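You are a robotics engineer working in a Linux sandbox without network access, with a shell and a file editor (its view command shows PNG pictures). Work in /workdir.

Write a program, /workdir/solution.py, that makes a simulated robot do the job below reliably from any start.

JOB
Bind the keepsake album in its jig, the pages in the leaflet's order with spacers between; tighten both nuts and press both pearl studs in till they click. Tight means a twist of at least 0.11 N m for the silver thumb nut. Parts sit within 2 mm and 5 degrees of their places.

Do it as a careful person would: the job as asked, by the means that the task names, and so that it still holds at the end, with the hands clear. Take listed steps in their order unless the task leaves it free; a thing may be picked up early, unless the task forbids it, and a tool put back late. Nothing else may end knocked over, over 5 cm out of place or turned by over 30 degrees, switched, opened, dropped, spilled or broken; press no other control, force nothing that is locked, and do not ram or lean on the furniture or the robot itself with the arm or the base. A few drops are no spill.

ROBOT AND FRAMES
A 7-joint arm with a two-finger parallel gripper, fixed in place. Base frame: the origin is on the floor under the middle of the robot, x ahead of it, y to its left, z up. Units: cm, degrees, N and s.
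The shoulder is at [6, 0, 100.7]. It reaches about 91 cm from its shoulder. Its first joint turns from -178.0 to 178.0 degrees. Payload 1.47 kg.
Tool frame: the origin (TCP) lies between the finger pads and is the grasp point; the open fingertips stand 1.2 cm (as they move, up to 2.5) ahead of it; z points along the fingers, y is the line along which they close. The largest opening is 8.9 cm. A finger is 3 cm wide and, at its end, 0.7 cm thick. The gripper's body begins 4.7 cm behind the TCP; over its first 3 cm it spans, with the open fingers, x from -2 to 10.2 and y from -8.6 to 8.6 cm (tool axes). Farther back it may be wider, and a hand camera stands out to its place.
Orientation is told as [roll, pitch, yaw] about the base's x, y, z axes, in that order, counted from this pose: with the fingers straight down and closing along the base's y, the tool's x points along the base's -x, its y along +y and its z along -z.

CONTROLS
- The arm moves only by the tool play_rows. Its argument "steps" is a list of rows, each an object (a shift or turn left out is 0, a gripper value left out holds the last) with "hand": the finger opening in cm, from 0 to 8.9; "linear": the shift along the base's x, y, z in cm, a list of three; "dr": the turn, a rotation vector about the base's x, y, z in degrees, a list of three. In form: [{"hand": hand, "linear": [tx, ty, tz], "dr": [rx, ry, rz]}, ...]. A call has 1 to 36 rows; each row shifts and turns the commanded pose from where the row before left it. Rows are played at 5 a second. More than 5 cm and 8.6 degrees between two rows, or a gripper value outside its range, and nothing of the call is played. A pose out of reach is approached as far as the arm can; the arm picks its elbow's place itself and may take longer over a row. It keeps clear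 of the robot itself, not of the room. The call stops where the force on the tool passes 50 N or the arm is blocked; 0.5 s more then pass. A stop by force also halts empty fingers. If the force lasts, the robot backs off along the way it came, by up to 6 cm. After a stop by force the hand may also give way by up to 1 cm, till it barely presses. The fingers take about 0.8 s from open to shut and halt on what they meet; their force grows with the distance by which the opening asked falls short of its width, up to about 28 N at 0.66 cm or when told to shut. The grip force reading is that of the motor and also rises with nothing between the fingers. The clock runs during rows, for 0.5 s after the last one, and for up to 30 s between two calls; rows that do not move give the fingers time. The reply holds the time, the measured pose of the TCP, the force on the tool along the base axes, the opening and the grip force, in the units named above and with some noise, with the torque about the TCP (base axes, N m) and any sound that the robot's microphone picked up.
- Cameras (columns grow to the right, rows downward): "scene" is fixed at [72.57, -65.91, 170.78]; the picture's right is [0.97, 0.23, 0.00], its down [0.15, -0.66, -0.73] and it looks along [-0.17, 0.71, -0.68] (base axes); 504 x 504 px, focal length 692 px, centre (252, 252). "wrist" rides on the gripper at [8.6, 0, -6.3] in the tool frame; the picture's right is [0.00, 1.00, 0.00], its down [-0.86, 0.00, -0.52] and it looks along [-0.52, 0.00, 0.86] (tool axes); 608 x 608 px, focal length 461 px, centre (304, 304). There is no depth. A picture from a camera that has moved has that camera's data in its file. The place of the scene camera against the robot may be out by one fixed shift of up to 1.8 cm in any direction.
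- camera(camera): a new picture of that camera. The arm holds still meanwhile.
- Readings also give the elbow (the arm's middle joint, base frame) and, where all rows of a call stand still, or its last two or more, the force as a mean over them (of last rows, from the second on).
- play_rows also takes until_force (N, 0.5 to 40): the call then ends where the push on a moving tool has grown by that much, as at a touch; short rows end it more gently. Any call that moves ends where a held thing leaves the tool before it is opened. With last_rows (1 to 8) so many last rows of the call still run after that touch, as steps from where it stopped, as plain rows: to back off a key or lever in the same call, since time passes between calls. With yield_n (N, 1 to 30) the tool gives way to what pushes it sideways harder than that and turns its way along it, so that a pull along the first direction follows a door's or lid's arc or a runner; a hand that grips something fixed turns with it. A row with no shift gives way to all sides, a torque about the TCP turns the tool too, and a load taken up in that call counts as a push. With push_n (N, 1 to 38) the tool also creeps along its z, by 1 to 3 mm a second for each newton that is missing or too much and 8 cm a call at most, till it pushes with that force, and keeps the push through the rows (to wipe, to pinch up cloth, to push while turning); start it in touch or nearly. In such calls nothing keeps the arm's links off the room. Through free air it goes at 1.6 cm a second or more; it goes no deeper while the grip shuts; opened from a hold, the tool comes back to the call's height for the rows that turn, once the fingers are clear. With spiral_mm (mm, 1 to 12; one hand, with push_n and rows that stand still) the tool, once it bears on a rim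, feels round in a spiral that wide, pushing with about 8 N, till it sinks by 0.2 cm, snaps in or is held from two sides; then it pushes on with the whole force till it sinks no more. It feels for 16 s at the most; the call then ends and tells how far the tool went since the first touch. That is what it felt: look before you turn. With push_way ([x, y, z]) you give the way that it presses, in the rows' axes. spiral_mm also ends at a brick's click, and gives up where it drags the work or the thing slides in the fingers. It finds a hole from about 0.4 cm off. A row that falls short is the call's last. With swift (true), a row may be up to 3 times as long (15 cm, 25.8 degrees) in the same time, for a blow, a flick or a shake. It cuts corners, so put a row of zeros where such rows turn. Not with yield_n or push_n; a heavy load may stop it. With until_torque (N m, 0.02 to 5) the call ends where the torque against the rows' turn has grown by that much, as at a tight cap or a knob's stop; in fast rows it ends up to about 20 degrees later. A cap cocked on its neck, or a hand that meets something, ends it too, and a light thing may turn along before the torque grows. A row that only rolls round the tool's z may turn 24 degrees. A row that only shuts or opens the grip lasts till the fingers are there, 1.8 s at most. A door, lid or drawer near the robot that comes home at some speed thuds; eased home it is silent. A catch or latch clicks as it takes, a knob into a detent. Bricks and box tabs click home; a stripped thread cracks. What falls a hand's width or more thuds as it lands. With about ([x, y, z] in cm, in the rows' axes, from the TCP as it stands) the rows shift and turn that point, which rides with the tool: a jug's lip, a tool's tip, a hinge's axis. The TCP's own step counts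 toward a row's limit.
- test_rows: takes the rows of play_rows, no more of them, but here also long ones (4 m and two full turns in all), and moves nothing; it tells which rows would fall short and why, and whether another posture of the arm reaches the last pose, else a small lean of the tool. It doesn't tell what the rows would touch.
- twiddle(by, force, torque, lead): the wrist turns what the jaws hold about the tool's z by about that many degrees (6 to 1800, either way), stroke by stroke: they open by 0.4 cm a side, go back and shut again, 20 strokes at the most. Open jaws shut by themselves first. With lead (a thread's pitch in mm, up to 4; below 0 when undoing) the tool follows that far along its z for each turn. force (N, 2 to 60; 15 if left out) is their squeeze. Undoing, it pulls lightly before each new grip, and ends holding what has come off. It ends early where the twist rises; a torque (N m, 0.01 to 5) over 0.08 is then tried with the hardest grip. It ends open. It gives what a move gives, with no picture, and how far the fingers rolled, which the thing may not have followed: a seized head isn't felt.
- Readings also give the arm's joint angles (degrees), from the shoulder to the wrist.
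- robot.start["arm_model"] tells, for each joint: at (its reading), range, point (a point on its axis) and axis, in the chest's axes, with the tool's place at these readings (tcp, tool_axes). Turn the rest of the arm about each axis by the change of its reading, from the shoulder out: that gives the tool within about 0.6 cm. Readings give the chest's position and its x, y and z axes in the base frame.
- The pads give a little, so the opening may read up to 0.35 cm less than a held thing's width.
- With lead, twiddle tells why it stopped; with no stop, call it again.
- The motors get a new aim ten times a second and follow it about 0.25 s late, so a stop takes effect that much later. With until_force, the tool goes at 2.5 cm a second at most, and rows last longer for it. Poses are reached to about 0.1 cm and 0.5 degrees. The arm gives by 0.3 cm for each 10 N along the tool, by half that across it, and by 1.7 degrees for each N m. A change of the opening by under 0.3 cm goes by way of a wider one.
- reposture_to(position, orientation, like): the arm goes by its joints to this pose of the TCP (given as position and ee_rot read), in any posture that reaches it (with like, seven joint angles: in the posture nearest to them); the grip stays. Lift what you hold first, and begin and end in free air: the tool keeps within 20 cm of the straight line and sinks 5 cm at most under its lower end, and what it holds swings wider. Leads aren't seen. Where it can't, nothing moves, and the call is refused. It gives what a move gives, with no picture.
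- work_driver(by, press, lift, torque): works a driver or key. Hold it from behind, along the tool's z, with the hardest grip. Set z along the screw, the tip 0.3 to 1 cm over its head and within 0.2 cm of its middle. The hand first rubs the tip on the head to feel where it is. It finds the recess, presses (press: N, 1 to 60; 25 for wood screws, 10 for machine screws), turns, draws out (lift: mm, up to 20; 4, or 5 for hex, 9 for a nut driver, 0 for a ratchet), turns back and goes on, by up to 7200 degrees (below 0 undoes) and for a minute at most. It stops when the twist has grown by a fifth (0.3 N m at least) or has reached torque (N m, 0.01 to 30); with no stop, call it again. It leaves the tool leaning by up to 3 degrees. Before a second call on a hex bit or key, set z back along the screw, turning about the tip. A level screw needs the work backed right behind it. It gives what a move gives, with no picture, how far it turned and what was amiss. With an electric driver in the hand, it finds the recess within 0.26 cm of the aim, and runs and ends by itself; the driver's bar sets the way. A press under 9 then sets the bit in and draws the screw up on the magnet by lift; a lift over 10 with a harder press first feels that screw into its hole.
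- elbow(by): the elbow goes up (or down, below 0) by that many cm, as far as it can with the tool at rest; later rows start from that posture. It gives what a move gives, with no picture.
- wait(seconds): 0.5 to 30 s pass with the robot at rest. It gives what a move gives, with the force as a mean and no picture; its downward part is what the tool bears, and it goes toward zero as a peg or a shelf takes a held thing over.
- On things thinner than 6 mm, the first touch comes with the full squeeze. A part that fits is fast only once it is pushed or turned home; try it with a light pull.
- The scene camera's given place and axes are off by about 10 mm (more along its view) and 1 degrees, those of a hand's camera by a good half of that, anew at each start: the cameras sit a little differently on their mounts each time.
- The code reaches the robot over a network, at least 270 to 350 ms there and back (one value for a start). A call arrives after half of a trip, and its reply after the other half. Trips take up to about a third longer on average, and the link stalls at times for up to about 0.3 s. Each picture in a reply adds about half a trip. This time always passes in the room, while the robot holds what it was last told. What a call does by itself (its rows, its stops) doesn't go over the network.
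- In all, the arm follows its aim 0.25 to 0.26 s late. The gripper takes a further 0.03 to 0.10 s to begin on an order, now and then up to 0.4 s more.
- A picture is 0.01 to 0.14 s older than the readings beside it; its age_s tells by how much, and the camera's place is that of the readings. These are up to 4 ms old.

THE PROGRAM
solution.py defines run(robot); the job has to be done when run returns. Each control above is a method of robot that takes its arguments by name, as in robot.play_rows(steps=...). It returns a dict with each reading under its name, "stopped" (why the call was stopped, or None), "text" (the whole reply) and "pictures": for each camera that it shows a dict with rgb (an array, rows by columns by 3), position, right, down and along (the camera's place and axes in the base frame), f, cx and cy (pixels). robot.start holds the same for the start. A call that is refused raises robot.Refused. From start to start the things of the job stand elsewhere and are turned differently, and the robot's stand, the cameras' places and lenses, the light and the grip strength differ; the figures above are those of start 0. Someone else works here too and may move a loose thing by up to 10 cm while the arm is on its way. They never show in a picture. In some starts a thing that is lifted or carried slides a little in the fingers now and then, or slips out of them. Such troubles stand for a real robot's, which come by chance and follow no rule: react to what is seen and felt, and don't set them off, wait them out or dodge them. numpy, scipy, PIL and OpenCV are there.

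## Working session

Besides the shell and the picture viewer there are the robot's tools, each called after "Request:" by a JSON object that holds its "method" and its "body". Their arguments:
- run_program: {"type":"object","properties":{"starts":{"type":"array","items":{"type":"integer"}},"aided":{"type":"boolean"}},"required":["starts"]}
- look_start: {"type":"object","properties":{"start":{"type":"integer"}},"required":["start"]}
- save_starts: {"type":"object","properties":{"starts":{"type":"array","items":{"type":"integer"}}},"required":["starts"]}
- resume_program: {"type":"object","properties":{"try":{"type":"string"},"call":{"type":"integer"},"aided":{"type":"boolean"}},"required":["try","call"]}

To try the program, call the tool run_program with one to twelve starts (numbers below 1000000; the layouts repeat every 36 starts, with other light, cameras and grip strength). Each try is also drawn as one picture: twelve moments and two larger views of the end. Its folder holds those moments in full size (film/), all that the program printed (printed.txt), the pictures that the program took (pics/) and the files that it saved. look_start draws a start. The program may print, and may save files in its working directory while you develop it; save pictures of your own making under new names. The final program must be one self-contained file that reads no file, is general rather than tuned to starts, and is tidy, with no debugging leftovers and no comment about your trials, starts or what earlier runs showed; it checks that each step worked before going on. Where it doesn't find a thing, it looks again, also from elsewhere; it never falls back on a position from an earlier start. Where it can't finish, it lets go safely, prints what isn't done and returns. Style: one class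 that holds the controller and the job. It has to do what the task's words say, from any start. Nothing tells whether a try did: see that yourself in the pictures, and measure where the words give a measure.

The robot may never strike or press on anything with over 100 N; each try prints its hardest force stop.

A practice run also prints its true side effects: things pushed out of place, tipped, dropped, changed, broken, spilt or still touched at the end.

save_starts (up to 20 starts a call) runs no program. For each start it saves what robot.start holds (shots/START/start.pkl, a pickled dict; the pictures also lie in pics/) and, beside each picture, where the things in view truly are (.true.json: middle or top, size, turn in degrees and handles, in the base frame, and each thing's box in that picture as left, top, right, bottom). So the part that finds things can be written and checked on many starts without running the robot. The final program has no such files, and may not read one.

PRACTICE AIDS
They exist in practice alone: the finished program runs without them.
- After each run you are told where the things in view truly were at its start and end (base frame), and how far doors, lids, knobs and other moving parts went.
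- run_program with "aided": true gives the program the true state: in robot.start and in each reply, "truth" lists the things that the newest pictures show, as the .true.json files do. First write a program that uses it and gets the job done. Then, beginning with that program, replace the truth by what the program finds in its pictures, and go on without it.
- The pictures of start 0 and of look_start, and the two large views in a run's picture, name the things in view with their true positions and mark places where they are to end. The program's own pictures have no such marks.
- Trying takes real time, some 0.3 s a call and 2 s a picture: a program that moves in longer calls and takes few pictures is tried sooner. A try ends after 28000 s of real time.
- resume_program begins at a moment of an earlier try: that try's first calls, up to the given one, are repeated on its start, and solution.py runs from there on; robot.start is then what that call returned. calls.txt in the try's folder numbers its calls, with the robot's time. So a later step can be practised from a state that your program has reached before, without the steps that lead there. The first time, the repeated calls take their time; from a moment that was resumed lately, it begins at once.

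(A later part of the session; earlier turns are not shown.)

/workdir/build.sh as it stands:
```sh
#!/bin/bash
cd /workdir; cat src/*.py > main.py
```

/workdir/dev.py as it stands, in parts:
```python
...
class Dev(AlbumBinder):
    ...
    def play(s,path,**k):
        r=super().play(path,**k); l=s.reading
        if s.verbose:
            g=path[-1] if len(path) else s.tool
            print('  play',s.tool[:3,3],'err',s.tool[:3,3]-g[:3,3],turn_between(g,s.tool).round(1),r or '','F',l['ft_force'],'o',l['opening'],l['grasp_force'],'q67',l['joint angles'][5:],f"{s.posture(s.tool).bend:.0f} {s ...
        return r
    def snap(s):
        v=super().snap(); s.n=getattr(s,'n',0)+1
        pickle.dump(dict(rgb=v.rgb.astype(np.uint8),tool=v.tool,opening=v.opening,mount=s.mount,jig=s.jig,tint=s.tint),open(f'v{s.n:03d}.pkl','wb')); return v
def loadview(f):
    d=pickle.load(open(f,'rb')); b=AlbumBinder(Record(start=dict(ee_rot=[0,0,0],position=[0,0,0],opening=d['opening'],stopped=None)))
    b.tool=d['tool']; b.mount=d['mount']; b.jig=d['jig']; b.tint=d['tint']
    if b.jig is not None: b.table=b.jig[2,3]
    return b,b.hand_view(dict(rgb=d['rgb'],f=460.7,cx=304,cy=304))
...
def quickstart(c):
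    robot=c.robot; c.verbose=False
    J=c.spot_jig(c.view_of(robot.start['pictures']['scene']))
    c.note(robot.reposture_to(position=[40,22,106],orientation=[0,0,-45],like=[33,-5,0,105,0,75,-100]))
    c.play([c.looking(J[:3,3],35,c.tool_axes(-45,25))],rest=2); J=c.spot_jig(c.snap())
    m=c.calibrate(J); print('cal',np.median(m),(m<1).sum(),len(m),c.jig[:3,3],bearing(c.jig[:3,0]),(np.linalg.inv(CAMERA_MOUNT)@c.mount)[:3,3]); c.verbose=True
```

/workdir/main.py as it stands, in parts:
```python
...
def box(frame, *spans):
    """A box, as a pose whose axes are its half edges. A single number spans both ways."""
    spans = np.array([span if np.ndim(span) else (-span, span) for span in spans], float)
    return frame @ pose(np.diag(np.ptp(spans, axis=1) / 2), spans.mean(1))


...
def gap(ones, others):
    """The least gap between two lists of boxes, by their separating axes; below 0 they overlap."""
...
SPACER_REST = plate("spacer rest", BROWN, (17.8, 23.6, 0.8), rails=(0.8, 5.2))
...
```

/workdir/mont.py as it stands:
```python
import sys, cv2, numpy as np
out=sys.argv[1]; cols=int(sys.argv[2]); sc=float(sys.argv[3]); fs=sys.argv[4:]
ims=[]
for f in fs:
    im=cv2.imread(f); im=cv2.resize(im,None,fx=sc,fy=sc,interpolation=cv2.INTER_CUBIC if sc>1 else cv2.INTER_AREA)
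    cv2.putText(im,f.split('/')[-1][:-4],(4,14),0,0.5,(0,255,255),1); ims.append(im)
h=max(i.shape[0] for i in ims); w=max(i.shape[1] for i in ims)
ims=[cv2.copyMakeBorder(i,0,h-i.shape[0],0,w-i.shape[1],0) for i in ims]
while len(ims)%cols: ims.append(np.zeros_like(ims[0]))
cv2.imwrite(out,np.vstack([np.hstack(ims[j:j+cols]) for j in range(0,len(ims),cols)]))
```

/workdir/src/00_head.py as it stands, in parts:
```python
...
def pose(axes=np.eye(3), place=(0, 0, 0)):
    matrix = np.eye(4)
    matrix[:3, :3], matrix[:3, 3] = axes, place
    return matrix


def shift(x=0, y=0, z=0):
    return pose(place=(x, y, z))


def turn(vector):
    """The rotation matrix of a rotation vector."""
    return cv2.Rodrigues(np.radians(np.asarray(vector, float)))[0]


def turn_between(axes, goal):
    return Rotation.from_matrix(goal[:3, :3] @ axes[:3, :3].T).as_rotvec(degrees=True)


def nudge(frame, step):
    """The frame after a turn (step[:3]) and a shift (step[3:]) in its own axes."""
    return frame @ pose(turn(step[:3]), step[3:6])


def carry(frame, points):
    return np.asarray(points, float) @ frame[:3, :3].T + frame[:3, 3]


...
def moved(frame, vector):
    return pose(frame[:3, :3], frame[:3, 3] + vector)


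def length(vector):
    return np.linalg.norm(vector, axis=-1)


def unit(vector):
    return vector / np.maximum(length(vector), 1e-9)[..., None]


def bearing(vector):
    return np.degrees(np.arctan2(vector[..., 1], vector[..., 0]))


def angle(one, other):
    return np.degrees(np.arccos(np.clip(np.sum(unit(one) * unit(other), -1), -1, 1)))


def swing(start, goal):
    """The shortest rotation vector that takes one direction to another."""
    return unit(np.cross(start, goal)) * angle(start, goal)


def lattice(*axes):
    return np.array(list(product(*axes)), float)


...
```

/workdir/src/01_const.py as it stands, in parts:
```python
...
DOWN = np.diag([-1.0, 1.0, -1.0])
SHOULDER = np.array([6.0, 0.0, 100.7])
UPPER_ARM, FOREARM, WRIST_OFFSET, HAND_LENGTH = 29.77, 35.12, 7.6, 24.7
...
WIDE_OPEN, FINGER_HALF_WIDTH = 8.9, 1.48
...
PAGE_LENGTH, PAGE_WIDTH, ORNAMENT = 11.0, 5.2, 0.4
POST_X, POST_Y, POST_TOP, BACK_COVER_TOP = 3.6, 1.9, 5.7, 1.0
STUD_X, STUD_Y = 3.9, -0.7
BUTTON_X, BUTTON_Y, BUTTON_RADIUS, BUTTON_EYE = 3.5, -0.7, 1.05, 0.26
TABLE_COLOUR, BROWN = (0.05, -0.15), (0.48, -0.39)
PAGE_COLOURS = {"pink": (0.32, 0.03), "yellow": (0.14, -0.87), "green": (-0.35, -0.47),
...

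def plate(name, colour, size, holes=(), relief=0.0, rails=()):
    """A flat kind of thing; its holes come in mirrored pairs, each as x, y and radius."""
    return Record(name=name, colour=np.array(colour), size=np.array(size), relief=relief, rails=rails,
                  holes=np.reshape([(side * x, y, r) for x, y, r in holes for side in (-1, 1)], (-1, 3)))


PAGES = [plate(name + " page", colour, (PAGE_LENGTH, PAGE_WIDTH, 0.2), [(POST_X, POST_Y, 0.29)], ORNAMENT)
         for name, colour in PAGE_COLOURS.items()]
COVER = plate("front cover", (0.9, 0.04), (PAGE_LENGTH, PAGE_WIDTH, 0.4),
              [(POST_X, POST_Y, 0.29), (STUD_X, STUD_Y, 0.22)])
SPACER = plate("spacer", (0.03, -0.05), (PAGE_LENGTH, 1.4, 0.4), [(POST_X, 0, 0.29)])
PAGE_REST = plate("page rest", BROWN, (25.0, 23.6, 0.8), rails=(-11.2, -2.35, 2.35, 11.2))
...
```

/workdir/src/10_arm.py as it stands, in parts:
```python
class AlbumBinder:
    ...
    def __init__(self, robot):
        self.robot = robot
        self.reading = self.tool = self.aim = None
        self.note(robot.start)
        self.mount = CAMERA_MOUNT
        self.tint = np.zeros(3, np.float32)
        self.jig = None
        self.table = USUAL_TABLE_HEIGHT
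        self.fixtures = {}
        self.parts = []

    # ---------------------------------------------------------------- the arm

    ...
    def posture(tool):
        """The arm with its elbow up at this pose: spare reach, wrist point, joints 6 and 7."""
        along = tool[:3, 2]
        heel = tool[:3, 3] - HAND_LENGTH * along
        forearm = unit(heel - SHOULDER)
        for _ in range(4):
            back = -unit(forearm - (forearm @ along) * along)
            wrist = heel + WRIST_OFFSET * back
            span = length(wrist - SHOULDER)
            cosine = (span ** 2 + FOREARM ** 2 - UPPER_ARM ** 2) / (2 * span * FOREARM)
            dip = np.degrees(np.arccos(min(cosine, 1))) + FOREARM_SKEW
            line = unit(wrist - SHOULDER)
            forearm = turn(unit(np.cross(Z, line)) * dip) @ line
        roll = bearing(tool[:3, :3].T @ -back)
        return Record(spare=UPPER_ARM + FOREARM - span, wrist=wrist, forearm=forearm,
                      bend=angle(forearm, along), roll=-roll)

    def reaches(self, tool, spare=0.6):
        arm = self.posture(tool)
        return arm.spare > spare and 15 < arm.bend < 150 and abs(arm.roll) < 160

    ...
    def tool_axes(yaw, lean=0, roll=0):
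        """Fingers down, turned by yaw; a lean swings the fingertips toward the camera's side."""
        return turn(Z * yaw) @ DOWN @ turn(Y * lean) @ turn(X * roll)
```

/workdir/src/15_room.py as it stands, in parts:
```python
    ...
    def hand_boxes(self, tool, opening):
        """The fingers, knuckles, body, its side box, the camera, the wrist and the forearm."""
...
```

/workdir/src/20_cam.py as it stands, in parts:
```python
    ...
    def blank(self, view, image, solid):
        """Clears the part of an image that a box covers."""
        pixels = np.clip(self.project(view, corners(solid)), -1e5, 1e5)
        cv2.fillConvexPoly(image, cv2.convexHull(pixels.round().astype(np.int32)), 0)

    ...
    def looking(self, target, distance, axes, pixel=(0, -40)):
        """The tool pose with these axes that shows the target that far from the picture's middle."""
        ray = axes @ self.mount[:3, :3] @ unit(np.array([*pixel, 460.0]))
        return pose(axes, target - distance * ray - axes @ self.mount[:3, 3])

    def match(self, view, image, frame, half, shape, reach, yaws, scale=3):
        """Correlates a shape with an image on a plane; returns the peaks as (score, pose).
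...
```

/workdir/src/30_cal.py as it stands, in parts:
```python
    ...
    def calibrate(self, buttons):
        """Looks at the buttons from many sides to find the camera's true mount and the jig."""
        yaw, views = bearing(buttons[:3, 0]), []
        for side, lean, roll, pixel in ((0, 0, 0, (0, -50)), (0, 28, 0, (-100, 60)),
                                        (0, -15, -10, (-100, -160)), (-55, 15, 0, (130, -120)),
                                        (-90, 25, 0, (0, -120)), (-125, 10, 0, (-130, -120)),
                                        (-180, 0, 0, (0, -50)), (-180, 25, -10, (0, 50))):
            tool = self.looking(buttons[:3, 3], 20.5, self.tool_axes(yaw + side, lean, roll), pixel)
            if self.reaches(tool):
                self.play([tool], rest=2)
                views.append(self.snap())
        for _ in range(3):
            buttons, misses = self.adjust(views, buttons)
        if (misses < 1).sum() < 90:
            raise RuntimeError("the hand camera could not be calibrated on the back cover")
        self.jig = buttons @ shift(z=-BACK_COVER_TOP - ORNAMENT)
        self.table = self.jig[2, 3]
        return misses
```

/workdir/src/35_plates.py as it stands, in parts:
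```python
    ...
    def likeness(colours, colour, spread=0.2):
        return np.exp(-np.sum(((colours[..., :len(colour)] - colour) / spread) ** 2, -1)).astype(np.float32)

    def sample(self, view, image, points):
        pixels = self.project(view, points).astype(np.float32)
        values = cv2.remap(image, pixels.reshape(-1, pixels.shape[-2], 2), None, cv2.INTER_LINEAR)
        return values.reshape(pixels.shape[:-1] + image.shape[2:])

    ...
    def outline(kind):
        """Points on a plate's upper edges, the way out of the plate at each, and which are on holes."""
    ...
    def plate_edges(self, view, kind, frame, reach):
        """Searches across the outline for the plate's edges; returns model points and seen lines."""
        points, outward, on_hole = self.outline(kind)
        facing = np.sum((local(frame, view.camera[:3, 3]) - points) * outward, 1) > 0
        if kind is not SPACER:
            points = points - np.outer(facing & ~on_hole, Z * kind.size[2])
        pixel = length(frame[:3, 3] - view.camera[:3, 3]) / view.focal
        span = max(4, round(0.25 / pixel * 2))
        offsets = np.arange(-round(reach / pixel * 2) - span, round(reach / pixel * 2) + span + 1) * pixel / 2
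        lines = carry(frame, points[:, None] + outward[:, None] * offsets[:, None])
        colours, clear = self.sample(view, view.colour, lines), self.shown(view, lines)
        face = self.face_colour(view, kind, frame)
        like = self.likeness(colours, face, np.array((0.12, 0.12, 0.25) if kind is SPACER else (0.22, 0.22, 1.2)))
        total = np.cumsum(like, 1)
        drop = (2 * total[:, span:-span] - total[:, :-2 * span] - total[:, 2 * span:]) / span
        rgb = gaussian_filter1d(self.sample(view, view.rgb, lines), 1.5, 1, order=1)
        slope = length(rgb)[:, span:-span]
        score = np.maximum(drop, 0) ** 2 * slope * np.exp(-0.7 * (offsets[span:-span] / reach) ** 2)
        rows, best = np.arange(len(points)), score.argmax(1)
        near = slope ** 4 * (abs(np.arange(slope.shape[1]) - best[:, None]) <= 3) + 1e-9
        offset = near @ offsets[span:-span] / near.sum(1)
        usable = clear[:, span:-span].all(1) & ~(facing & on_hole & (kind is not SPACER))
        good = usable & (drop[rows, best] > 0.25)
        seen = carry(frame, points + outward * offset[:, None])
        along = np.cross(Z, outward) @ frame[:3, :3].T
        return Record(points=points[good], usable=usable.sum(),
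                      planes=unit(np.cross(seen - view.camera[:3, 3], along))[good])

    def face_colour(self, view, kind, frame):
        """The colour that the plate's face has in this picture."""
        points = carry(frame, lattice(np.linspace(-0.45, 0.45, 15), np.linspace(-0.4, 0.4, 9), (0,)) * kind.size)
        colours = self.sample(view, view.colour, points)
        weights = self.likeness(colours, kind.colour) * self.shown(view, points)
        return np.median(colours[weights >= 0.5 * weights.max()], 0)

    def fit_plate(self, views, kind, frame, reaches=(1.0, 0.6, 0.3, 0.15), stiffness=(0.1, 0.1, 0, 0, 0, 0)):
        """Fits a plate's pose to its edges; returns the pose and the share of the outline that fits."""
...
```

View /workdir/v/m.png

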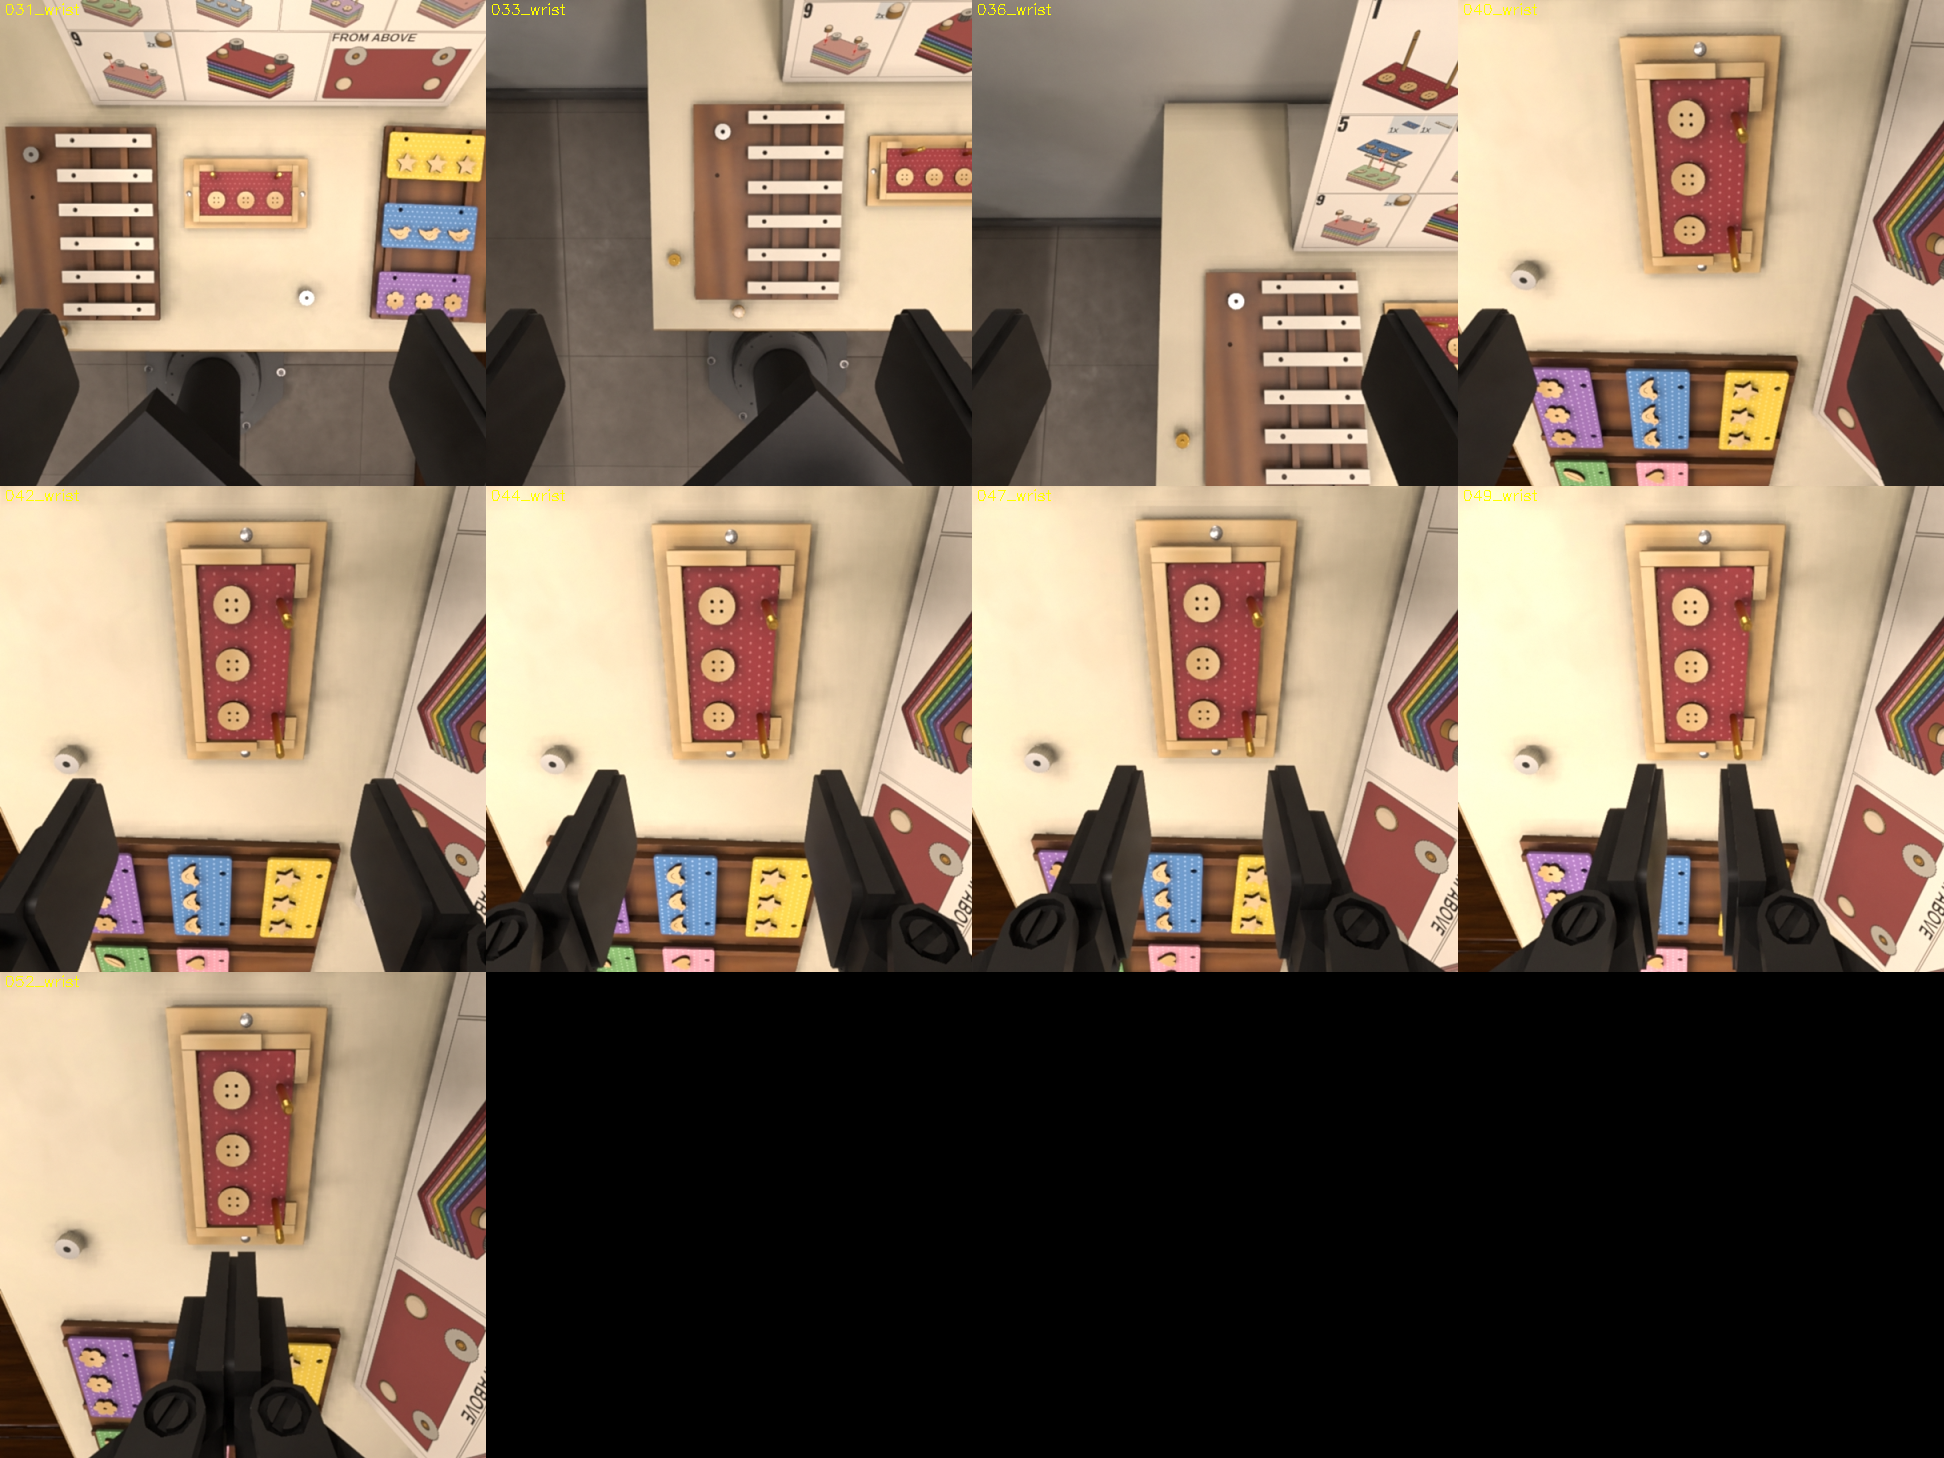

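```bash
cd /workdir; p=runs/007_start8/pics; q=runs/007_start34/pics; python3 mont.py v/m.png 3 1 $p/02[36]_wrist.png $q/027_wrist.png
```

```text
(no output)
```

View /workdir/v/m.png

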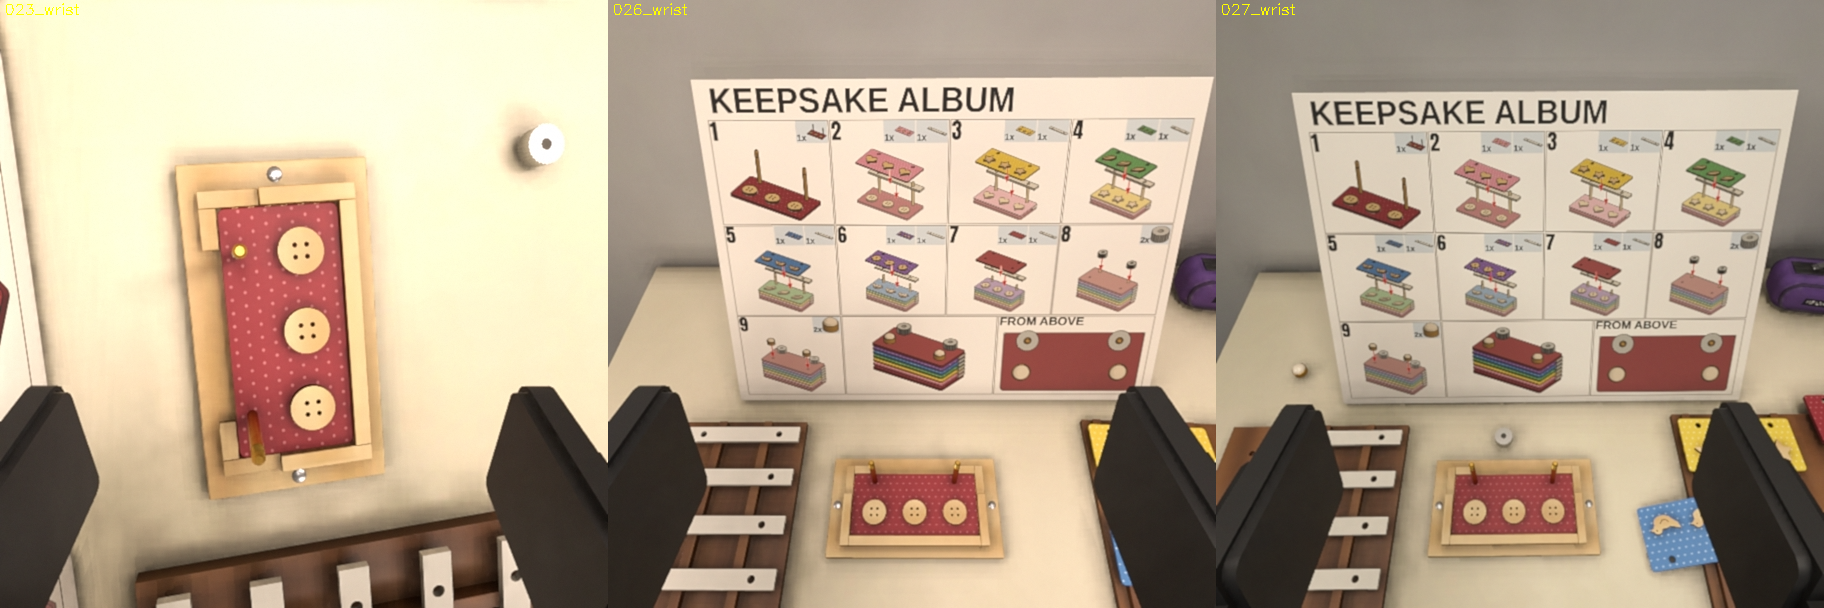

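```bash
cd /workdir; python3 - <<'E'
s=open('src/01_const.py').read()
s=s.replace('''def plate(name, colour, size, holes=(), relief=0.0, rails=()):
    """A flat kind of thing; its holes come in mirrored pairs, each as x, y and radius."""
    return Record(name=name, colour=np.array(colour), size=np.array(size), relief=relief, rails=rails,
                  holes=np.reshape([(side * x, y, r) for x, y, r in holes for side in (-1, 1)], (-1, 3)))
''','''def plate(name, colour, size, holes=(), relief=0.0, rails=()):
    """A flat kind of thing; its holes come in mirrored pairs, each as x, y and radius."""
    return Record(name=name, flat=True, colour=np.array(colour), size=np.array(size), width=size[1],
                  spans=(size[0] / 2, size[1] / 2, (-size[2], relief)), rails=rails,
                  holes=np.reshape([(side * x, y, r) for x, y, r in holes for side in (-1, 1)], (-1, 3)))
''')
s=s.replace('SPACER = plate("spacer", (0.03, -0.05)','SPACER = plate("spacer", WHITE')
s=s.replace('TABLE_COLOUR, BROWN = (0.05, -0.15), (0.48, -0.39)','TABLE_COLOUR, BROWN, WHITE = (0.05, -0.15), (0.48, -0.39), (0.03, -0.05)')
s=s.replace('STUD_X, STUD_Y = 3.9, -0.7','STUD_X, STUD_Y = 3.9, -0.9')
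s=s.rstrip('\n')+'''
LEAFLET = plate("leaflet", WHITE, (42.0, 29.7, 0.0))
LEAFLET_SLOPE = 63.0


class Unfinished(Exception):
    """A step of the job cannot be done."""


'''
open('src/01_const.py','w').write(s)
s=open('src/10_arm.py').read()
s=s.replace('''        self.fixtures = {}
        self.parts = []
''','''        self.fixtures = {}
        self.parts = []
        self.held = None
''')
s=s.replace('''        return Record(spare=UPPER_ARM + FOREARM - span, wrist=wrist, forearm=forearm,
                      bend=angle(forearm, along), roll=-roll)
''','''        twist = angle(np.cross(along, forearm), np.cross(forearm, Z))
        return Record(spare=UPPER_ARM + FOREARM - span, wrist=wrist, forearm=forearm,
                      twist=twist, bend=angle(forearm, along), roll=-roll)
''')
s=s.replace("joints 6 and 7","joints 5 to 7")
s=s.replace("return arm.spare > spare and 15 < arm.bend < 150 and abs(arm.roll) < 160","return arm.spare > spare and arm.twist < 100 and 14 < arm.bend < 150 and abs(arm.roll) < 160")
open('src/10_arm.py','w').write(s)
s=open('src/35_plates.py').read()
s=s.replace('''        if kind is not SPACER:
            points''','''        white = tuple(kind.colour) == WHITE
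        if not white:
            points''').replace("if kind is SPACER else","if white else").replace("(facing & on_hole & (kind is not SPACER))","(facing & on_hole & (not white))")
open('src/35_plates.py','w').write(s)
E
cat >> src/15_room.py <<'E'

    def obstacles(self, skip=None):
        solids = [solid for group in self.fixtures.values() for solid in group]
        return solids + [box(part.frame, *part.kind.spans) for part in self.parts
                         if part is not skip and part is not self.held and part.frame is not None]

    def clearance(self, tool, opening, obstacles):
        """The least gap between the obstacles and the hand with what it holds."""
        load = [box(tool @ self.held.grip, *self.held.kind.spans)] if self.held else []
        return gap(self.hand_boxes(tool, opening) + load, obstacles)

    @staticmethod
    def sweep(start, goal):
        """Close poses from one to another; the camera swings round by the side away from the robot."""
        def numbers(tool):
            tilt, azimuth = swing(-Z, tool[:3, 2]), bearing(tool[:3, 3] - SHOULDER)
            return np.r_[tool[:3, 3], tilt, azimuth - (azimuth - bearing(turn(-tilt) @ -tool[:3, 0])) % 360]

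        first, last = numbers(start), numbers(goal)
        change = last - first
        count = int(max(length(change[:3]) / 3, (length(change[3:6]) + abs(change[6])) / 8)) + 1
        return [pose(turn(step[3:6]) @ turn(Z * step[6]) @ DOWN, step[:3])
                for step in np.linspace(first, last, count + 1)[1:]]

    def route(self, goal, opening):
        """A clear way to the pose: straight, or else raised and drawn in toward the robot."""
        def withdrawn(tool, height, inward):
            toward = unit((SHOULDER - tool[:3, 3]) * (1, 1, 0))
            return moved(tool, inward * toward + max(0, self.table + height - tool[2, 3]) * Z)

        obstacles = self.obstacles()
        margin = min(1.5, *(self.clearance(end, opening, obstacles) - 0.1 for end in (self.aim, goal)))
        ways = [[withdrawn(self.aim, height, first), withdrawn(goal, height, last)]
                for height, first, last in product((0, 8, 12, 17, 25), (0, 3, 9, 18), (0, 3, 9, 18))]
        paths = []
        for way in ways:
            stops = [self.aim, *way, goal]
            paths.append([tool for leg in zip(stops, stops[1:]) for tool in self.sweep(*leg)])
        for path in sorted(paths, key=len):
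            middle = path[len(path) // 2::-1] + path[len(path) // 2 + 1:]
            if all(self.clearance(tool, opening, obstacles) > margin and self.posture(tool).spare > 0.1
                   for tool in middle):
                return path
        return None

    def travel(self, goal, opening=None):
        """Goes to the pose by a clear way, and tells whether it got there."""
        widest = max(opening or 0, self.reading["opening"])
        path = self.route(goal, widest)
        if path is None or self.play(path, hand=opening, rest=2):
            return False
        return length(goal[:3, 3] - self.tool[:3, 3]) < 1 and length(turn_between(goal, self.tool)) < 3
E
cat >> src/35_plates.py <<'E'

    def spot_plates(self, view, kind, around, radius):
        """The poses of the plates of a kind that a picture shows within a radius of a point."""
        def card(x, y):
            outside = np.maximum(abs(x) - kind.size[0] / 2, abs(y) - kind.size[1] / 2)
            return outside < 0, outside < 0.9

        spread = 0.07 if kind is SPACER else 0.22
        image = self.likeness(view.colour, kind.colour, spread) * view.clear
        if kind is SPACER:
            image = np.clip(view.colour[..., 2] + 3 * np.minimum(view.colour[..., 1], 0), 3, 6) * view.clear
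        for name in ("leaflet", "jig") if kind is COVER else ("leaflet",):
            self.blank(view, image, self.fixtures[name][0])
        plane = moved(self.jig, np.r_[(around - self.jig[:3, 3])[:2], 0.8 if kind.rails else 1.5])
        yaws = range(-30, 31, 4) if kind.rails else range(0, 180, 6)
        found = []
        for _, frame in self.match(view, image, plane, (radius, radius), card, length(kind.size) / 2 + 1, yaws)[:12]:
            if all(length(frame[:3, 3] - other[:3, 3]) > kind.width * 0.7 for other in found):
                frame = self.confirm_plate([view], kind, frame)
                if frame is not None and all(length(frame[:3, 3] - other[:3, 3]) > 1 for other in found):
                    found.append(frame)
        return found

    def confirm_plate(self, views, kind, guess):
        """The pose of a plate that lies near a guess, turned so that its holes fit, or None."""
        fits = []
        for tilt in ((0, 0), (20, 0), (-20, 0), (0, 12), (0, -12))[:1 if kind.rails else 5]:
            fits.append(self.fit_plate(views, kind, nudge(guess, (*tilt, 0, 0, 0, 0))))
            if fits[-1][1] > 0.7:
                break
        frame, share = max(fits, key=lambda fit: fit[1])
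        if kind.width == PAGE_WIDTH:
            turned = nudge(frame, (0, 0, 180, 0, 0, 0))
            frame = min((frame, turned), key=lambda way: self.hole_contrast(views[-1], kind, way))
            frame, share = self.fit_plate(views, kind, frame, (0.3, 0.15))
        face = self.face_colour(views[-1], kind, frame)
        good = share > 0.6 and length(face[:2] - kind.colour) < 0.25 and -0.6 < frame[2, 3] - self.table < 8
        return frame if good and (kind.rails or self.hole_contrast(views[-1], kind, frame) < 0.6) else None

    def hole_contrast(self, view, kind, frame):
        """How much like the plate's face its post holes look, from 0 to 1."""
        points = carry(frame, [(x + dx, y + dy, 0) for x, y, _ in kind.holes[:2]
                               for dx, dy in lattice((-0.12, 0, 0.12), (-0.12, 0, 0.12))])
        like = self.likeness(self.sample(view, view.colour, points), self.face_colour(view, kind, frame), 0.3)
        shown = self.shown(view, points)
        return like[shown].mean() if shown.any() else 0.55

    # ---------------------------------------------------------------- the leaflet

    def spot_leaflet(self, view):
        """The pose of the white sheet that leans behind the jig, or None."""
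        points, outward, _ = self.outline(LEAFLET)
        sheet = pose(turn(X * LEAFLET_SLOPE)) @ shift(y=LEAFLET.width / 2)
        frames = [self.jig @ pose(turn(Z * yaw), (x, y, 0)) @ sheet
                  for x, y, yaw in lattice(range(-8, 13), range(4, 20), range(-15, 16, 3))]
        blue = view.colour[..., 1] + view.colour[..., 2]
        inside, outside = (np.array([carry(frame, points + side * outward) for frame in frames])
                           for side in (-0.6, 0.6))
        steps = np.clip(self.sample(view, blue, inside) - self.sample(view, blue, outside), -0.15, 0.15)
        best = frames[(steps * self.shown(view, inside) * self.shown(view, outside)).sum(1).argmax()]
        frame, share = self.fit_plate([view], LEAFLET, best, (1.0, 0.6, 0.4))
        return frame if share > 0.5 else None

    def page_order(self, view, sheet):
        """The pages in the order of the leaflet's panels 2 to 6, by the colour of each new page."""
        colours = np.array([kind.colour for kind in PAGES]) - WHITE
        votes = []
        for panel in range(1, 6):
            middle = np.array([-15.0 + 10.0 * (panel % 4), 7.9 - 8.3 * (panel // 4), 0])
            patch = middle + lattice(np.linspace(-2.6, 2.6, 40), np.linspace(-1.3, 1.3, 20), (0,))
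            seen = self.sample(view, view.colour, carry(sheet, patch))[:, :2] - self.face_colour(view, LEAFLET, sheet)[:2]
            seen = seen[length(seen) > 0.2]
            votes.append((angle(seen[:, None], colours) < 22).sum(0))
        panels, pages = linear_sum_assignment(votes, maximize=True)
        self.votes = np.array(votes)
        return [PAGES[page] for page in pages] if np.array(votes)[panels, pages].min() > 40 else None
E
cat > src/50_job.py <<'E'

    # ---------------------------------------------------------------- taking stock

    def look_at(self, target, distance, leans=(31, 20, 40, 10, 50, 0, 60), pixel=(0, -20)):
        """A picture of a point from the first side that the hand can safely get to, or None."""
        obstacles, ahead = self.obstacles(), bearing(self.jig[:3, 0]) - 90
        for lean, side in product(leans, (0, -30, 30, -60, 60)):
            tool = self.looking(target, distance, self.tool_axes(ahead + side, lean), pixel)
            if self.reaches(tool) and self.clearance(tool, WIDE_OPEN, obstacles) > 1.5:
                if self.travel(tool, WIDE_OPEN):
                    return self.snap()
        return None

    def read_leaflet(self):
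        for distance, leans in ((44, (70, 62, 55)), (50, (62, 55, 48)), (38, (66, 58, 50))):
            view = self.look_at(carry(self.jig, (2, 16, 11)), distance, leans)
            sheet = view and self.spot_leaflet(view)
            order = sheet is not None and self.page_order(view, sheet)
            if order:
                self.sheet = sheet
                self.fixtures["leaflet"] = [box(sheet, 21.2, 15.0, (-17, 0.2))]
                return order
        raise Unfinished("the leaflet could not be read")
E
python3 - <<'E'
s=open('/workdir/src/30_cal.py').read()
s=s.replace('''            raise RuntimeError(''','''            raise Unfinished(''')
s=s.replace('''        self.table = self.jig[2, 3]
''','''        self.table = self.jig[2, 3]
        ring = carry(self.jig, lattice(np.linspace(-7, 7, 30), (-8, -7, -6, 6, 7), (0,)))
        seen = np.concatenate([self.sample(view, view.colour, ring)[self.shown(view, ring)] for view in views])
        self.tint[:2] = np.median(seen[seen[:, 2] <= np.median(seen[:, 2]), :2], 0) - TABLE_COLOUR
        self.fixtures = {"table": [box(self.jig, 100, 100, (-5, 0))],
                         "jig": [box(self.jig, 7.6, 4.1, (0, 0.6)), box(self.jig, 6.3, 3.4, (0, 1.5))],
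                         "posts": [box(self.jig @ shift(x, POST_Y), 0.22, 0.22, (0, POST_TOP))
                                   for x in (-POST_X, POST_X)]}
''')
open('/workdir/src/30_cal.py','w').write(s)
E
./build.sh; cat > solution.py <<'E'
import sys; sys.path.insert(0,'/workdir')
from dev import *
import time
def run(robot):
    c=Dev(robot); quickstart(c); J=c.jig; print('tint',c.tint)
    try:
        o=c.read_leaflet(); print([k.name for k in o],c.votes, np.linalg.inv(J)@c.sheet)
    except Unfinished as e: print(e)
    for u,v,d in ((-22,-4,38),(-26,12,34),(0,-2,34),(28,-3,40),(40,8,40)):
        t=time.time(); print(c.look_at(carry(J,(u,v,0)),d) is not None,time.time()-t)
E
```

```text
(no output)
```

Request:
{"method": "run_program", "body": {"starts": [8,16,14,34]}}

```text
start 8: the program crashed; ended at 6 s after 3 calls; force stops 0; side effects: none; picture: runs/009_start8/film.png
truly, at the start (base frame, cm): spacer strip middle [23.7, 34.0, 75.8], turned -45.0 degrees; pink page middle [67.2, 4.1, 75.9], turned -47.0 degrees; spacer strip middle [26.5, 36.8, 75.8], turned -45.0 degrees; yellow page middle [64.0, 19.6, 75.9], turned -47.0 degrees; spacer strip middle [29.3, 39.7, 75.8], turned -45.0 degrees; green page middle [61.2, -1.5, 75.9], turned -47.0 degrees; spacer strip middle [32.2, 42.5, 75.8], turned -45.0 degrees; blue page middle [58.0, 14.0, 75.9], turned -47.0 degrees; spacer strip middle [35.0, 45.3, 75.8], turned -45.0 degrees; purple page middle [51.9, 8.4, 75.9], turned -47.0 degrees; spacer strip middle [37.8, 48.2, 75.8], turned -45.0 degrees; front cover middle [82.9, 8.5, 75.1], turned -161.0 degrees; silver thumb nut middle [41.6, 17.9, 74.5], turned -82.0 degrees; pearl stud middle [16.7, 36.4, 74.8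], turned 37.0 degrees; silver thumb nut middle [30.7, 53.0, 75.3], turned 88.0 degrees; back cover middle [45.2, 32.3, 77.2], turned -45.0 degrees
truly, at the end (base frame, cm): spacer strip middle [23.7, 34.0, 75.8], turned -45.0 degrees; pink page middle [67.2, 4.1, 75.9], turned -47.0 degrees; spacer strip middle [26.5, 36.8, 75.8], turned -45.0 degrees; yellow page middle [64.0, 19.6, 75.9], turned -47.0 degrees; spacer strip middle [29.3, 39.7, 75.8], turned -45.0 degrees; green page middle [61.2, -1.5, 75.9], turned -47.0 degrees; spacer strip middle [32.2, 42.5, 75.8], turned -45.0 degrees; blue page middle [58.0, 14.0, 75.9], turned -47.0 degrees; spacer strip middle [35.0, 45.3, 75.8], turned -45.0 degrees; purple page middle [51.9, 8.4, 75.9], turned -47.0 degrees; spacer strip middle [37.8, 48.2, 75.8], turned -45.0 degrees; front cover middle [82.9, 8.5, 75.1], turned -161.0 degrees; silver thumb nut middle [41.6, 17.9, 74.5], turned -82.0 degrees; pearl stud middle [16.7, 36.4, 74.8], turned 37.0 degrees; silver thumb nut middle [30.7, 53.0, 75.3], turned 88.0 degrees; pearl stud middle [15.7, 46.6, 74.8], turned -93.0 degrees
Traceback (most recent call last):
  File "solution.py", line 5, in run
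    c=Dev(robot); quickstart(c); J=c.jig; print('tint',c.tint)
                  ~~~~~~~~~~^^^
  File "/workdir/dev.py", line 25, in quickstart
    c.play([c.looking(J[:3,3],35,c.tool_axes(-45,25))],rest=2); J=c.spot_jig(c.snap())
                                                                             ~~~~~~^^
  File "/workdir/dev.py", line 14, in snap
    pickle.dump(dict(rgb=v.rgb.astype(np.uint8),tool=v.tool,opening=v.opening,mount=s.mount,jig=s.jig,tint=s.tint),open(f'v{s.n:03d}.pkl','wb')); return v
                                                                    ^^^^^^^^^
AttributeError: 'types.SimpleNamespace' object has no attribute 'opening'

start 16: the program crashed; ended at 7 s after 3 calls; force stops 0; side effects: none; picture: runs/009_start16/film.png
truly, at the start (base frame, cm): spacer strip middle [33.6, 36.0, 75.8], turned -47.0 degrees; pink page middle [73.0, 9.8, 75.9], turned -46.0 degrees; spacer strip middle [36.5, 38.7, 75.8], turned -47.0 degrees; yellow page middle [69.4, 25.3, 75.9], turned -46.0 degrees; spacer strip middle [39.5, 41.4, 75.8], turned -47.0 degrees; green page middle [67.1, 4.1, 75.9], turned -46.0 degrees; spacer strip middle [42.4, 44.1, 75.8], turned -47.0 degrees; blue page middle [63.5, 19.6, 75.9], turned -46.0 degrees; spacer strip middle [45.3, 46.9, 75.8], turned -47.0 degrees; purple page middle [57.6, 13.9, 75.9], turned -46.0 degrees; spacer strip middle [48.3, 49.6, 75.8], turned -47.0 degrees; front cover middle [82.7, 16.3, 75.6], turned -46.0 degrees; silver thumb nut middle [50.6, 62.3, 74.5], turned 95.0 degrees; pearl stud middle [46.2, 29.3, 74.8], turned -73.0 degrees; silver thumb nut middle [32.0, 52.5, 74.9], turned 49.0 degrees; pearl stud middle [47.8, 58.3, 74.8], turned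 52.0 degrees
truly, at the end (base frame, cm): spacer strip middle [33.6, 36.0, 75.8], turned -47.0 degrees; pink page middle [73.0, 9.8, 75.9], turned -46.0 degrees; spacer strip middle [36.5, 38.7, 75.8], turned -47.0 degrees; yellow page middle [69.4, 25.3, 75.9], turned -46.0 degrees; spacer strip middle [39.5, 41.4, 75.8], turned -47.0 degrees; green page middle [67.1, 4.1, 75.9], turned -46.0 degrees; spacer strip middle [42.4, 44.1, 75.8], turned -47.0 degrees; blue page middle [63.5, 19.6, 75.9], turned -46.0 degrees; spacer strip middle [45.3, 46.9, 75.8], turned -47.0 degrees; purple page middle [57.6, 13.9, 75.9], turned -46.0 degrees; spacer strip middle [48.3, 49.6, 75.8], turned -47.0 degrees; front cover middle [82.7, 16.3, 75.6], turned -46.0 degrees; silver thumb nut middle [50.6, 62.3, 74.5], turned 95.0 degrees; pearl stud middle [46.2, 29.3, 74.8], turned -73.0 degrees; silver thumb nut middle [32.0, 52.5, 74.9], turned 49.0 degrees; pearl stud middle [47.8, 58.3, 74.8], turned 52.0 degrees
Traceback (most recent call last):
  File "solution.py", line 5, in run
    c=Dev(robot); quickstart(c); J=c.jig; print('tint',c.tint)
                  ~~~~~~~~~~^^^
  File "/workdir/dev.py", line 25, in quickstart
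    c.play([c.looking(J[:3,3],35,c.tool_axes(-45,25))],rest=2); J=c.spot_jig(c.snap())
                                                                             ~~~~~~^^
  File "/workdir/dev.py", line 14, in snap
    pickle.dump(dict(rgb=v.rgb.astype(np.uint8),tool=v.tool,opening=v.opening,mount=s.mount,jig=s.jig,tint=s.tint),open(f'v{s.n:03d}.pkl','wb')); return v
                                                                    ^^^^^^^^^
AttributeError: 'types.SimpleNamespace' object has no attribute 'opening'

start 14: the program crashed; ended at 7 s after 3 calls; force stops 0; side effects: none; picture: runs/009_start14/film.png
truly, at the start (base frame, cm): spacer strip middle [30.8, 26.9, 75.8], turned -45.0 degrees; pink page middle [68.8, 1.1, 75.9], turned -51.0 degrees; spacer strip middle [33.6, 29.8, 75.8], turned -45.0 degrees; yellow page middle [66.7, 16.8, 75.9], turned -51.0 degrees; spacer strip middle [36.4, 32.6, 75.8], turned -45.0 degrees; green page middle [60.8, -4.3, 75.9], turned 113.0 degrees; spacer strip middle [39.2, 35.4, 75.8], turned -45.0 degrees; blue page middle [60.3, 11.7, 75.9], turned -51.0 degrees; spacer strip middle [42.1, 38.3, 75.8], turned -45.0 degrees; purple page middle [53.9, 6.6, 75.9], turned -51.0 degrees; spacer strip middle [44.9, 41.1, 75.8], turned -45.0 degrees; front cover middle [80.0, 8.7, 75.2], turned 73.0 degrees; silver thumb nut middle [36.0, 50.2, 74.8], turned -119.0 degrees; pearl stud middle [45.1, 47.8, 74.8], turned 119.0 degrees; silver thumb nut middle [45.6, 23.4, 74.5], turned 61.0 degrees; pearl stud middle [50.3, 16.2, 74.8], turned -94.0 degrees
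truly, at the end (base frame, cm): spacer strip middle [30.8, 26.9, 75.8], turned -45.0 degrees; pink page middle [68.8, 1.1, 75.9], turned -51.0 degrees; spacer strip middle [33.6, 29.8, 75.8], turned -45.0 degrees; yellow page middle [66.7, 16.8, 75.9], turned -51.0 degrees; spacer strip middle [36.4, 32.6, 75.8], turned -45.0 degrees; green page middle [60.8, -4.3, 75.9], turned 113.0 degrees; spacer strip middle [39.2, 35.4, 75.8], turned -45.0 degrees; blue page middle [60.3, 11.7, 75.9], turned -51.0 degrees; spacer strip middle [42.1, 38.3, 75.8], turned -45.0 degrees; purple page middle [53.9, 6.6, 75.9], turned -51.0 degrees; spacer strip middle [44.9, 41.1, 75.8], turned -45.0 degrees; front cover middle [80.0, 8.7, 75.2], turned 73.0 degrees; silver thumb nut middle [36.0, 50.2, 74.8], turned -119.0 degrees; pearl stud middle [45.1, 47.8, 74.8], turned 119.0 degrees; silver thumb nut middle [45.6, 23.4, 74.5], turned 61.0 degrees; pearl stud middle [50.3, 16.2, 74.8], turned -94.0 degrees
Traceback (most recent call last):
  File "solution.py", line 5, in run
    c=Dev(robot); quickstart(c); J=c.jig; print('tint',c.tint)
                  ~~~~~~~~~~^^^
  File "/workdir/dev.py", line 25, in quickstart
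    c.play([c.looking(J[:3,3],35,c.tool_axes(-45,25))],rest=2); J=c.spot_jig(c.snap())
                                                                             ~~~~~~^^
  File "/workdir/dev.py", line 14, in snap
    pickle.dump(dict(rgb=v.rgb.astype(np.uint8),tool=v.tool,opening=v.opening,mount=s.mount,jig=s.jig,tint=s.tint),open(f'v{s.n:03d}.pkl','wb')); return v
                                                                    ^^^^^^^^^
AttributeError: 'types.SimpleNamespace' object has no attribute 'opening'

start 34: the program crashed; ended at 10 s after 3 calls; force stops 0; side effects: none; picture: runs/009_start34/film.png
truly, at the start (base frame, cm): spacer strip middle [27.2, 30.5, 75.8], turned -45.0 degrees; pink page middle [74.6, -1.3, 75.9], turned -33.0 degrees; spacer strip middle [30.0, 33.3, 75.8], turned -45.0 degrees; yellow page middle [67.9, 16.7, 75.9], turned -45.0 degrees; spacer strip middle [32.9, 36.1, 75.8], turned -45.0 degrees; green page middle [65.8, -4.5, 75.9], turned -45.0 degrees; spacer strip middle [35.7, 39.0, 75.8], turned -45.0 degrees; blue page middle [58.9, 15.2, 75.8], turned 141.0 degrees; spacer strip middle [38.5, 41.8, 75.8], turned -45.0 degrees; purple page middle [56.2, 5.2, 75.9], turned -45.0 degrees; spacer strip middle [41.4, 44.6, 75.8], turned -45.0 degrees; front cover middle [79.3, 8.9, 75.8], turned -45.0 degrees; silver thumb nut middle [52.6, 33.9, 74.5], turned -107.0 degrees; pearl stud middle [42.2, 55.7, 74.8], turned 35.0 degrees; page rest middle [66.8, 6.1, 74.8], turned -45.0 degrees; back cover middle [48.8, 28.7, 77.2], turned -45.0 degrees
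truly, at the end (base frame, cm): spacer strip middle [27.2, 30.5, 75.8], turned -45.0 degrees; pink page middle [74.6, -1.3, 75.9], turned -33.0 degrees; spacer strip middle [30.0, 33.3, 75.8], turned -45.0 degrees; yellow page middle [67.9, 16.7, 75.9], turned -45.0 degrees; spacer strip middle [32.9, 36.1, 75.8], turned -45.0 degrees; green page middle [65.8, -4.5, 75.9], turned -45.0 degrees; spacer strip middle [35.7, 39.0, 75.8], turned -45.0 degrees; blue page middle [58.9, 15.2, 75.8], turned 141.0 degrees; spacer strip middle [38.5, 41.8, 75.8], turned -45.0 degrees; purple page middle [56.2, 5.2, 75.9], turned -45.0 degrees; spacer strip middle [41.4, 44.6, 75.8], turned -45.0 degrees; front cover middle [79.3, 8.9, 75.8], turned -45.0 degrees; silver thumb nut middle [33.3, 21.5, 74.5], turned -74.0 degrees; silver thumb nut middle [52.6, 33.9, 74.5], turned -107.0 degrees; pearl stud middle [42.2, 55.7, 74.8], turned 35.0 degrees; back cover middle [48.8, 28.7, 77.2], turned -45.0 degrees
Traceback (most recent call last):
  File "solution.py", line 5, in run
    c=Dev(robot); quickstart(c); J=c.jig; print('tint',c.tint)
                  ~~~~~~~~~~^^^
  File "/workdir/dev.py", line 25, in quickstart
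    c.play([c.looking(J[:3,3],35,c.tool_axes(-45,25))],rest=2); J=c.spot_jig(c.snap())
                                                                             ~~~~~~^^
  File "/workdir/dev.py", line 14, in snap
    pickle.dump(dict(rgb=v.rgb.astype(np.uint8),tool=v.tool,opening=v.opening,mount=s.mount,jig=s.jig,tint=s.tint),open(f'v{s.n:03d}.pkl','wb')); return v
                                                                    ^^^^^^^^^
AttributeError: 'types.SimpleNamespace' object has no attribute 'opening'
```

```bash
cd /workdir; sed -i "s/opening=v.opening/opening=s.reading['opening']/; s/jig=s.jig,tint=s.tint)/jig=s.jig,tint=s.tint,fixtures=s.fixtures)/; s/b.tint=d\['tint'\]/b.tint=d['tint']; b.fixtures=d.get('fixtures',{})/" dev.py; sed -i 's/quickstart(c); J=c.jig;/quickstart(c); c.verbose=False; J=c.jig;/' solution.py; rm -rf runs/009*; python3 - <<'E'
from dev import *
import time
b,v=loadview('runs/008_start0/v013.pkl')
b.fixtures={"table": [box(b.jig, 100, 100, (-5, 0))],"jig": [box(b.jig, 7.6, 4.1, (0, 0.6)), box(b.jig, 6.3, 3.4, (0, 1.5))]}
b.aim=b.tool
g=b.looking(carry(b.jig,(2,16,11)),44,b.tool_axes(-135,70)); print(b.reaches(g),b.posture(g))
t=time.time(); p=b.route(g,8.9); print(len(p),time.time()-t)
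t=time.time(); print(b.spot_leaflet(v),time.time()-t)
b.fixtures['leaflet']=[box(b.jig@shift(2,10.3)@pose(turn(X*63))@shift(y=14.85),21.2,15,(-17,.2))]
for k in (SPACER,SPACER_REST,COVER):
    t=time.time(); print([f[:3,3] for f in b.spot_plates(v,k,carry(b.jig,(-20,-3,0)),25)],time.time()-t)
E
```

```text
False namespace(spare=np.float64(29.028832557798623), wrist=array([ 31.96,  14.98, 120.39]), forearm=array([ 0.76,  0.44, -0.49]), twist=np.float64(120.11613281192103), bend=np.float64(16.35246071330416), roll=np.float64(-145.57700277264752))
10 0.19355416297912598
None 0.3497188091278076
[array([42.3 , 46.85, 76.09]), array([39.45, 44.06, 76.03]), array([45.14, 49.64, 76.1 ]), array([36.62, 41.26, 76.05]), array([47.99, 52.46, 76.06]), array([33.78, 38.46, 76.02])] 3.0581037998199463
[] 0.15015316009521484
[] 0.18458795547485352
```

```bash
cd /workdir; sed -i 's/return outside < 0, outside < 0.9/return outside < 0, abs(outside) < 0.9/' src/35_plates.py; sed -i 's/((44, (70, 62, 55)), (50, (62, 55, 48)), (38, (66, 58, 50)))/((46, (62, 56, 50)), (52, (56, 50, 44)), (40, (64, 58, 52)))/' src/50_job.py; ./build.sh
```

```text
(no output)
```

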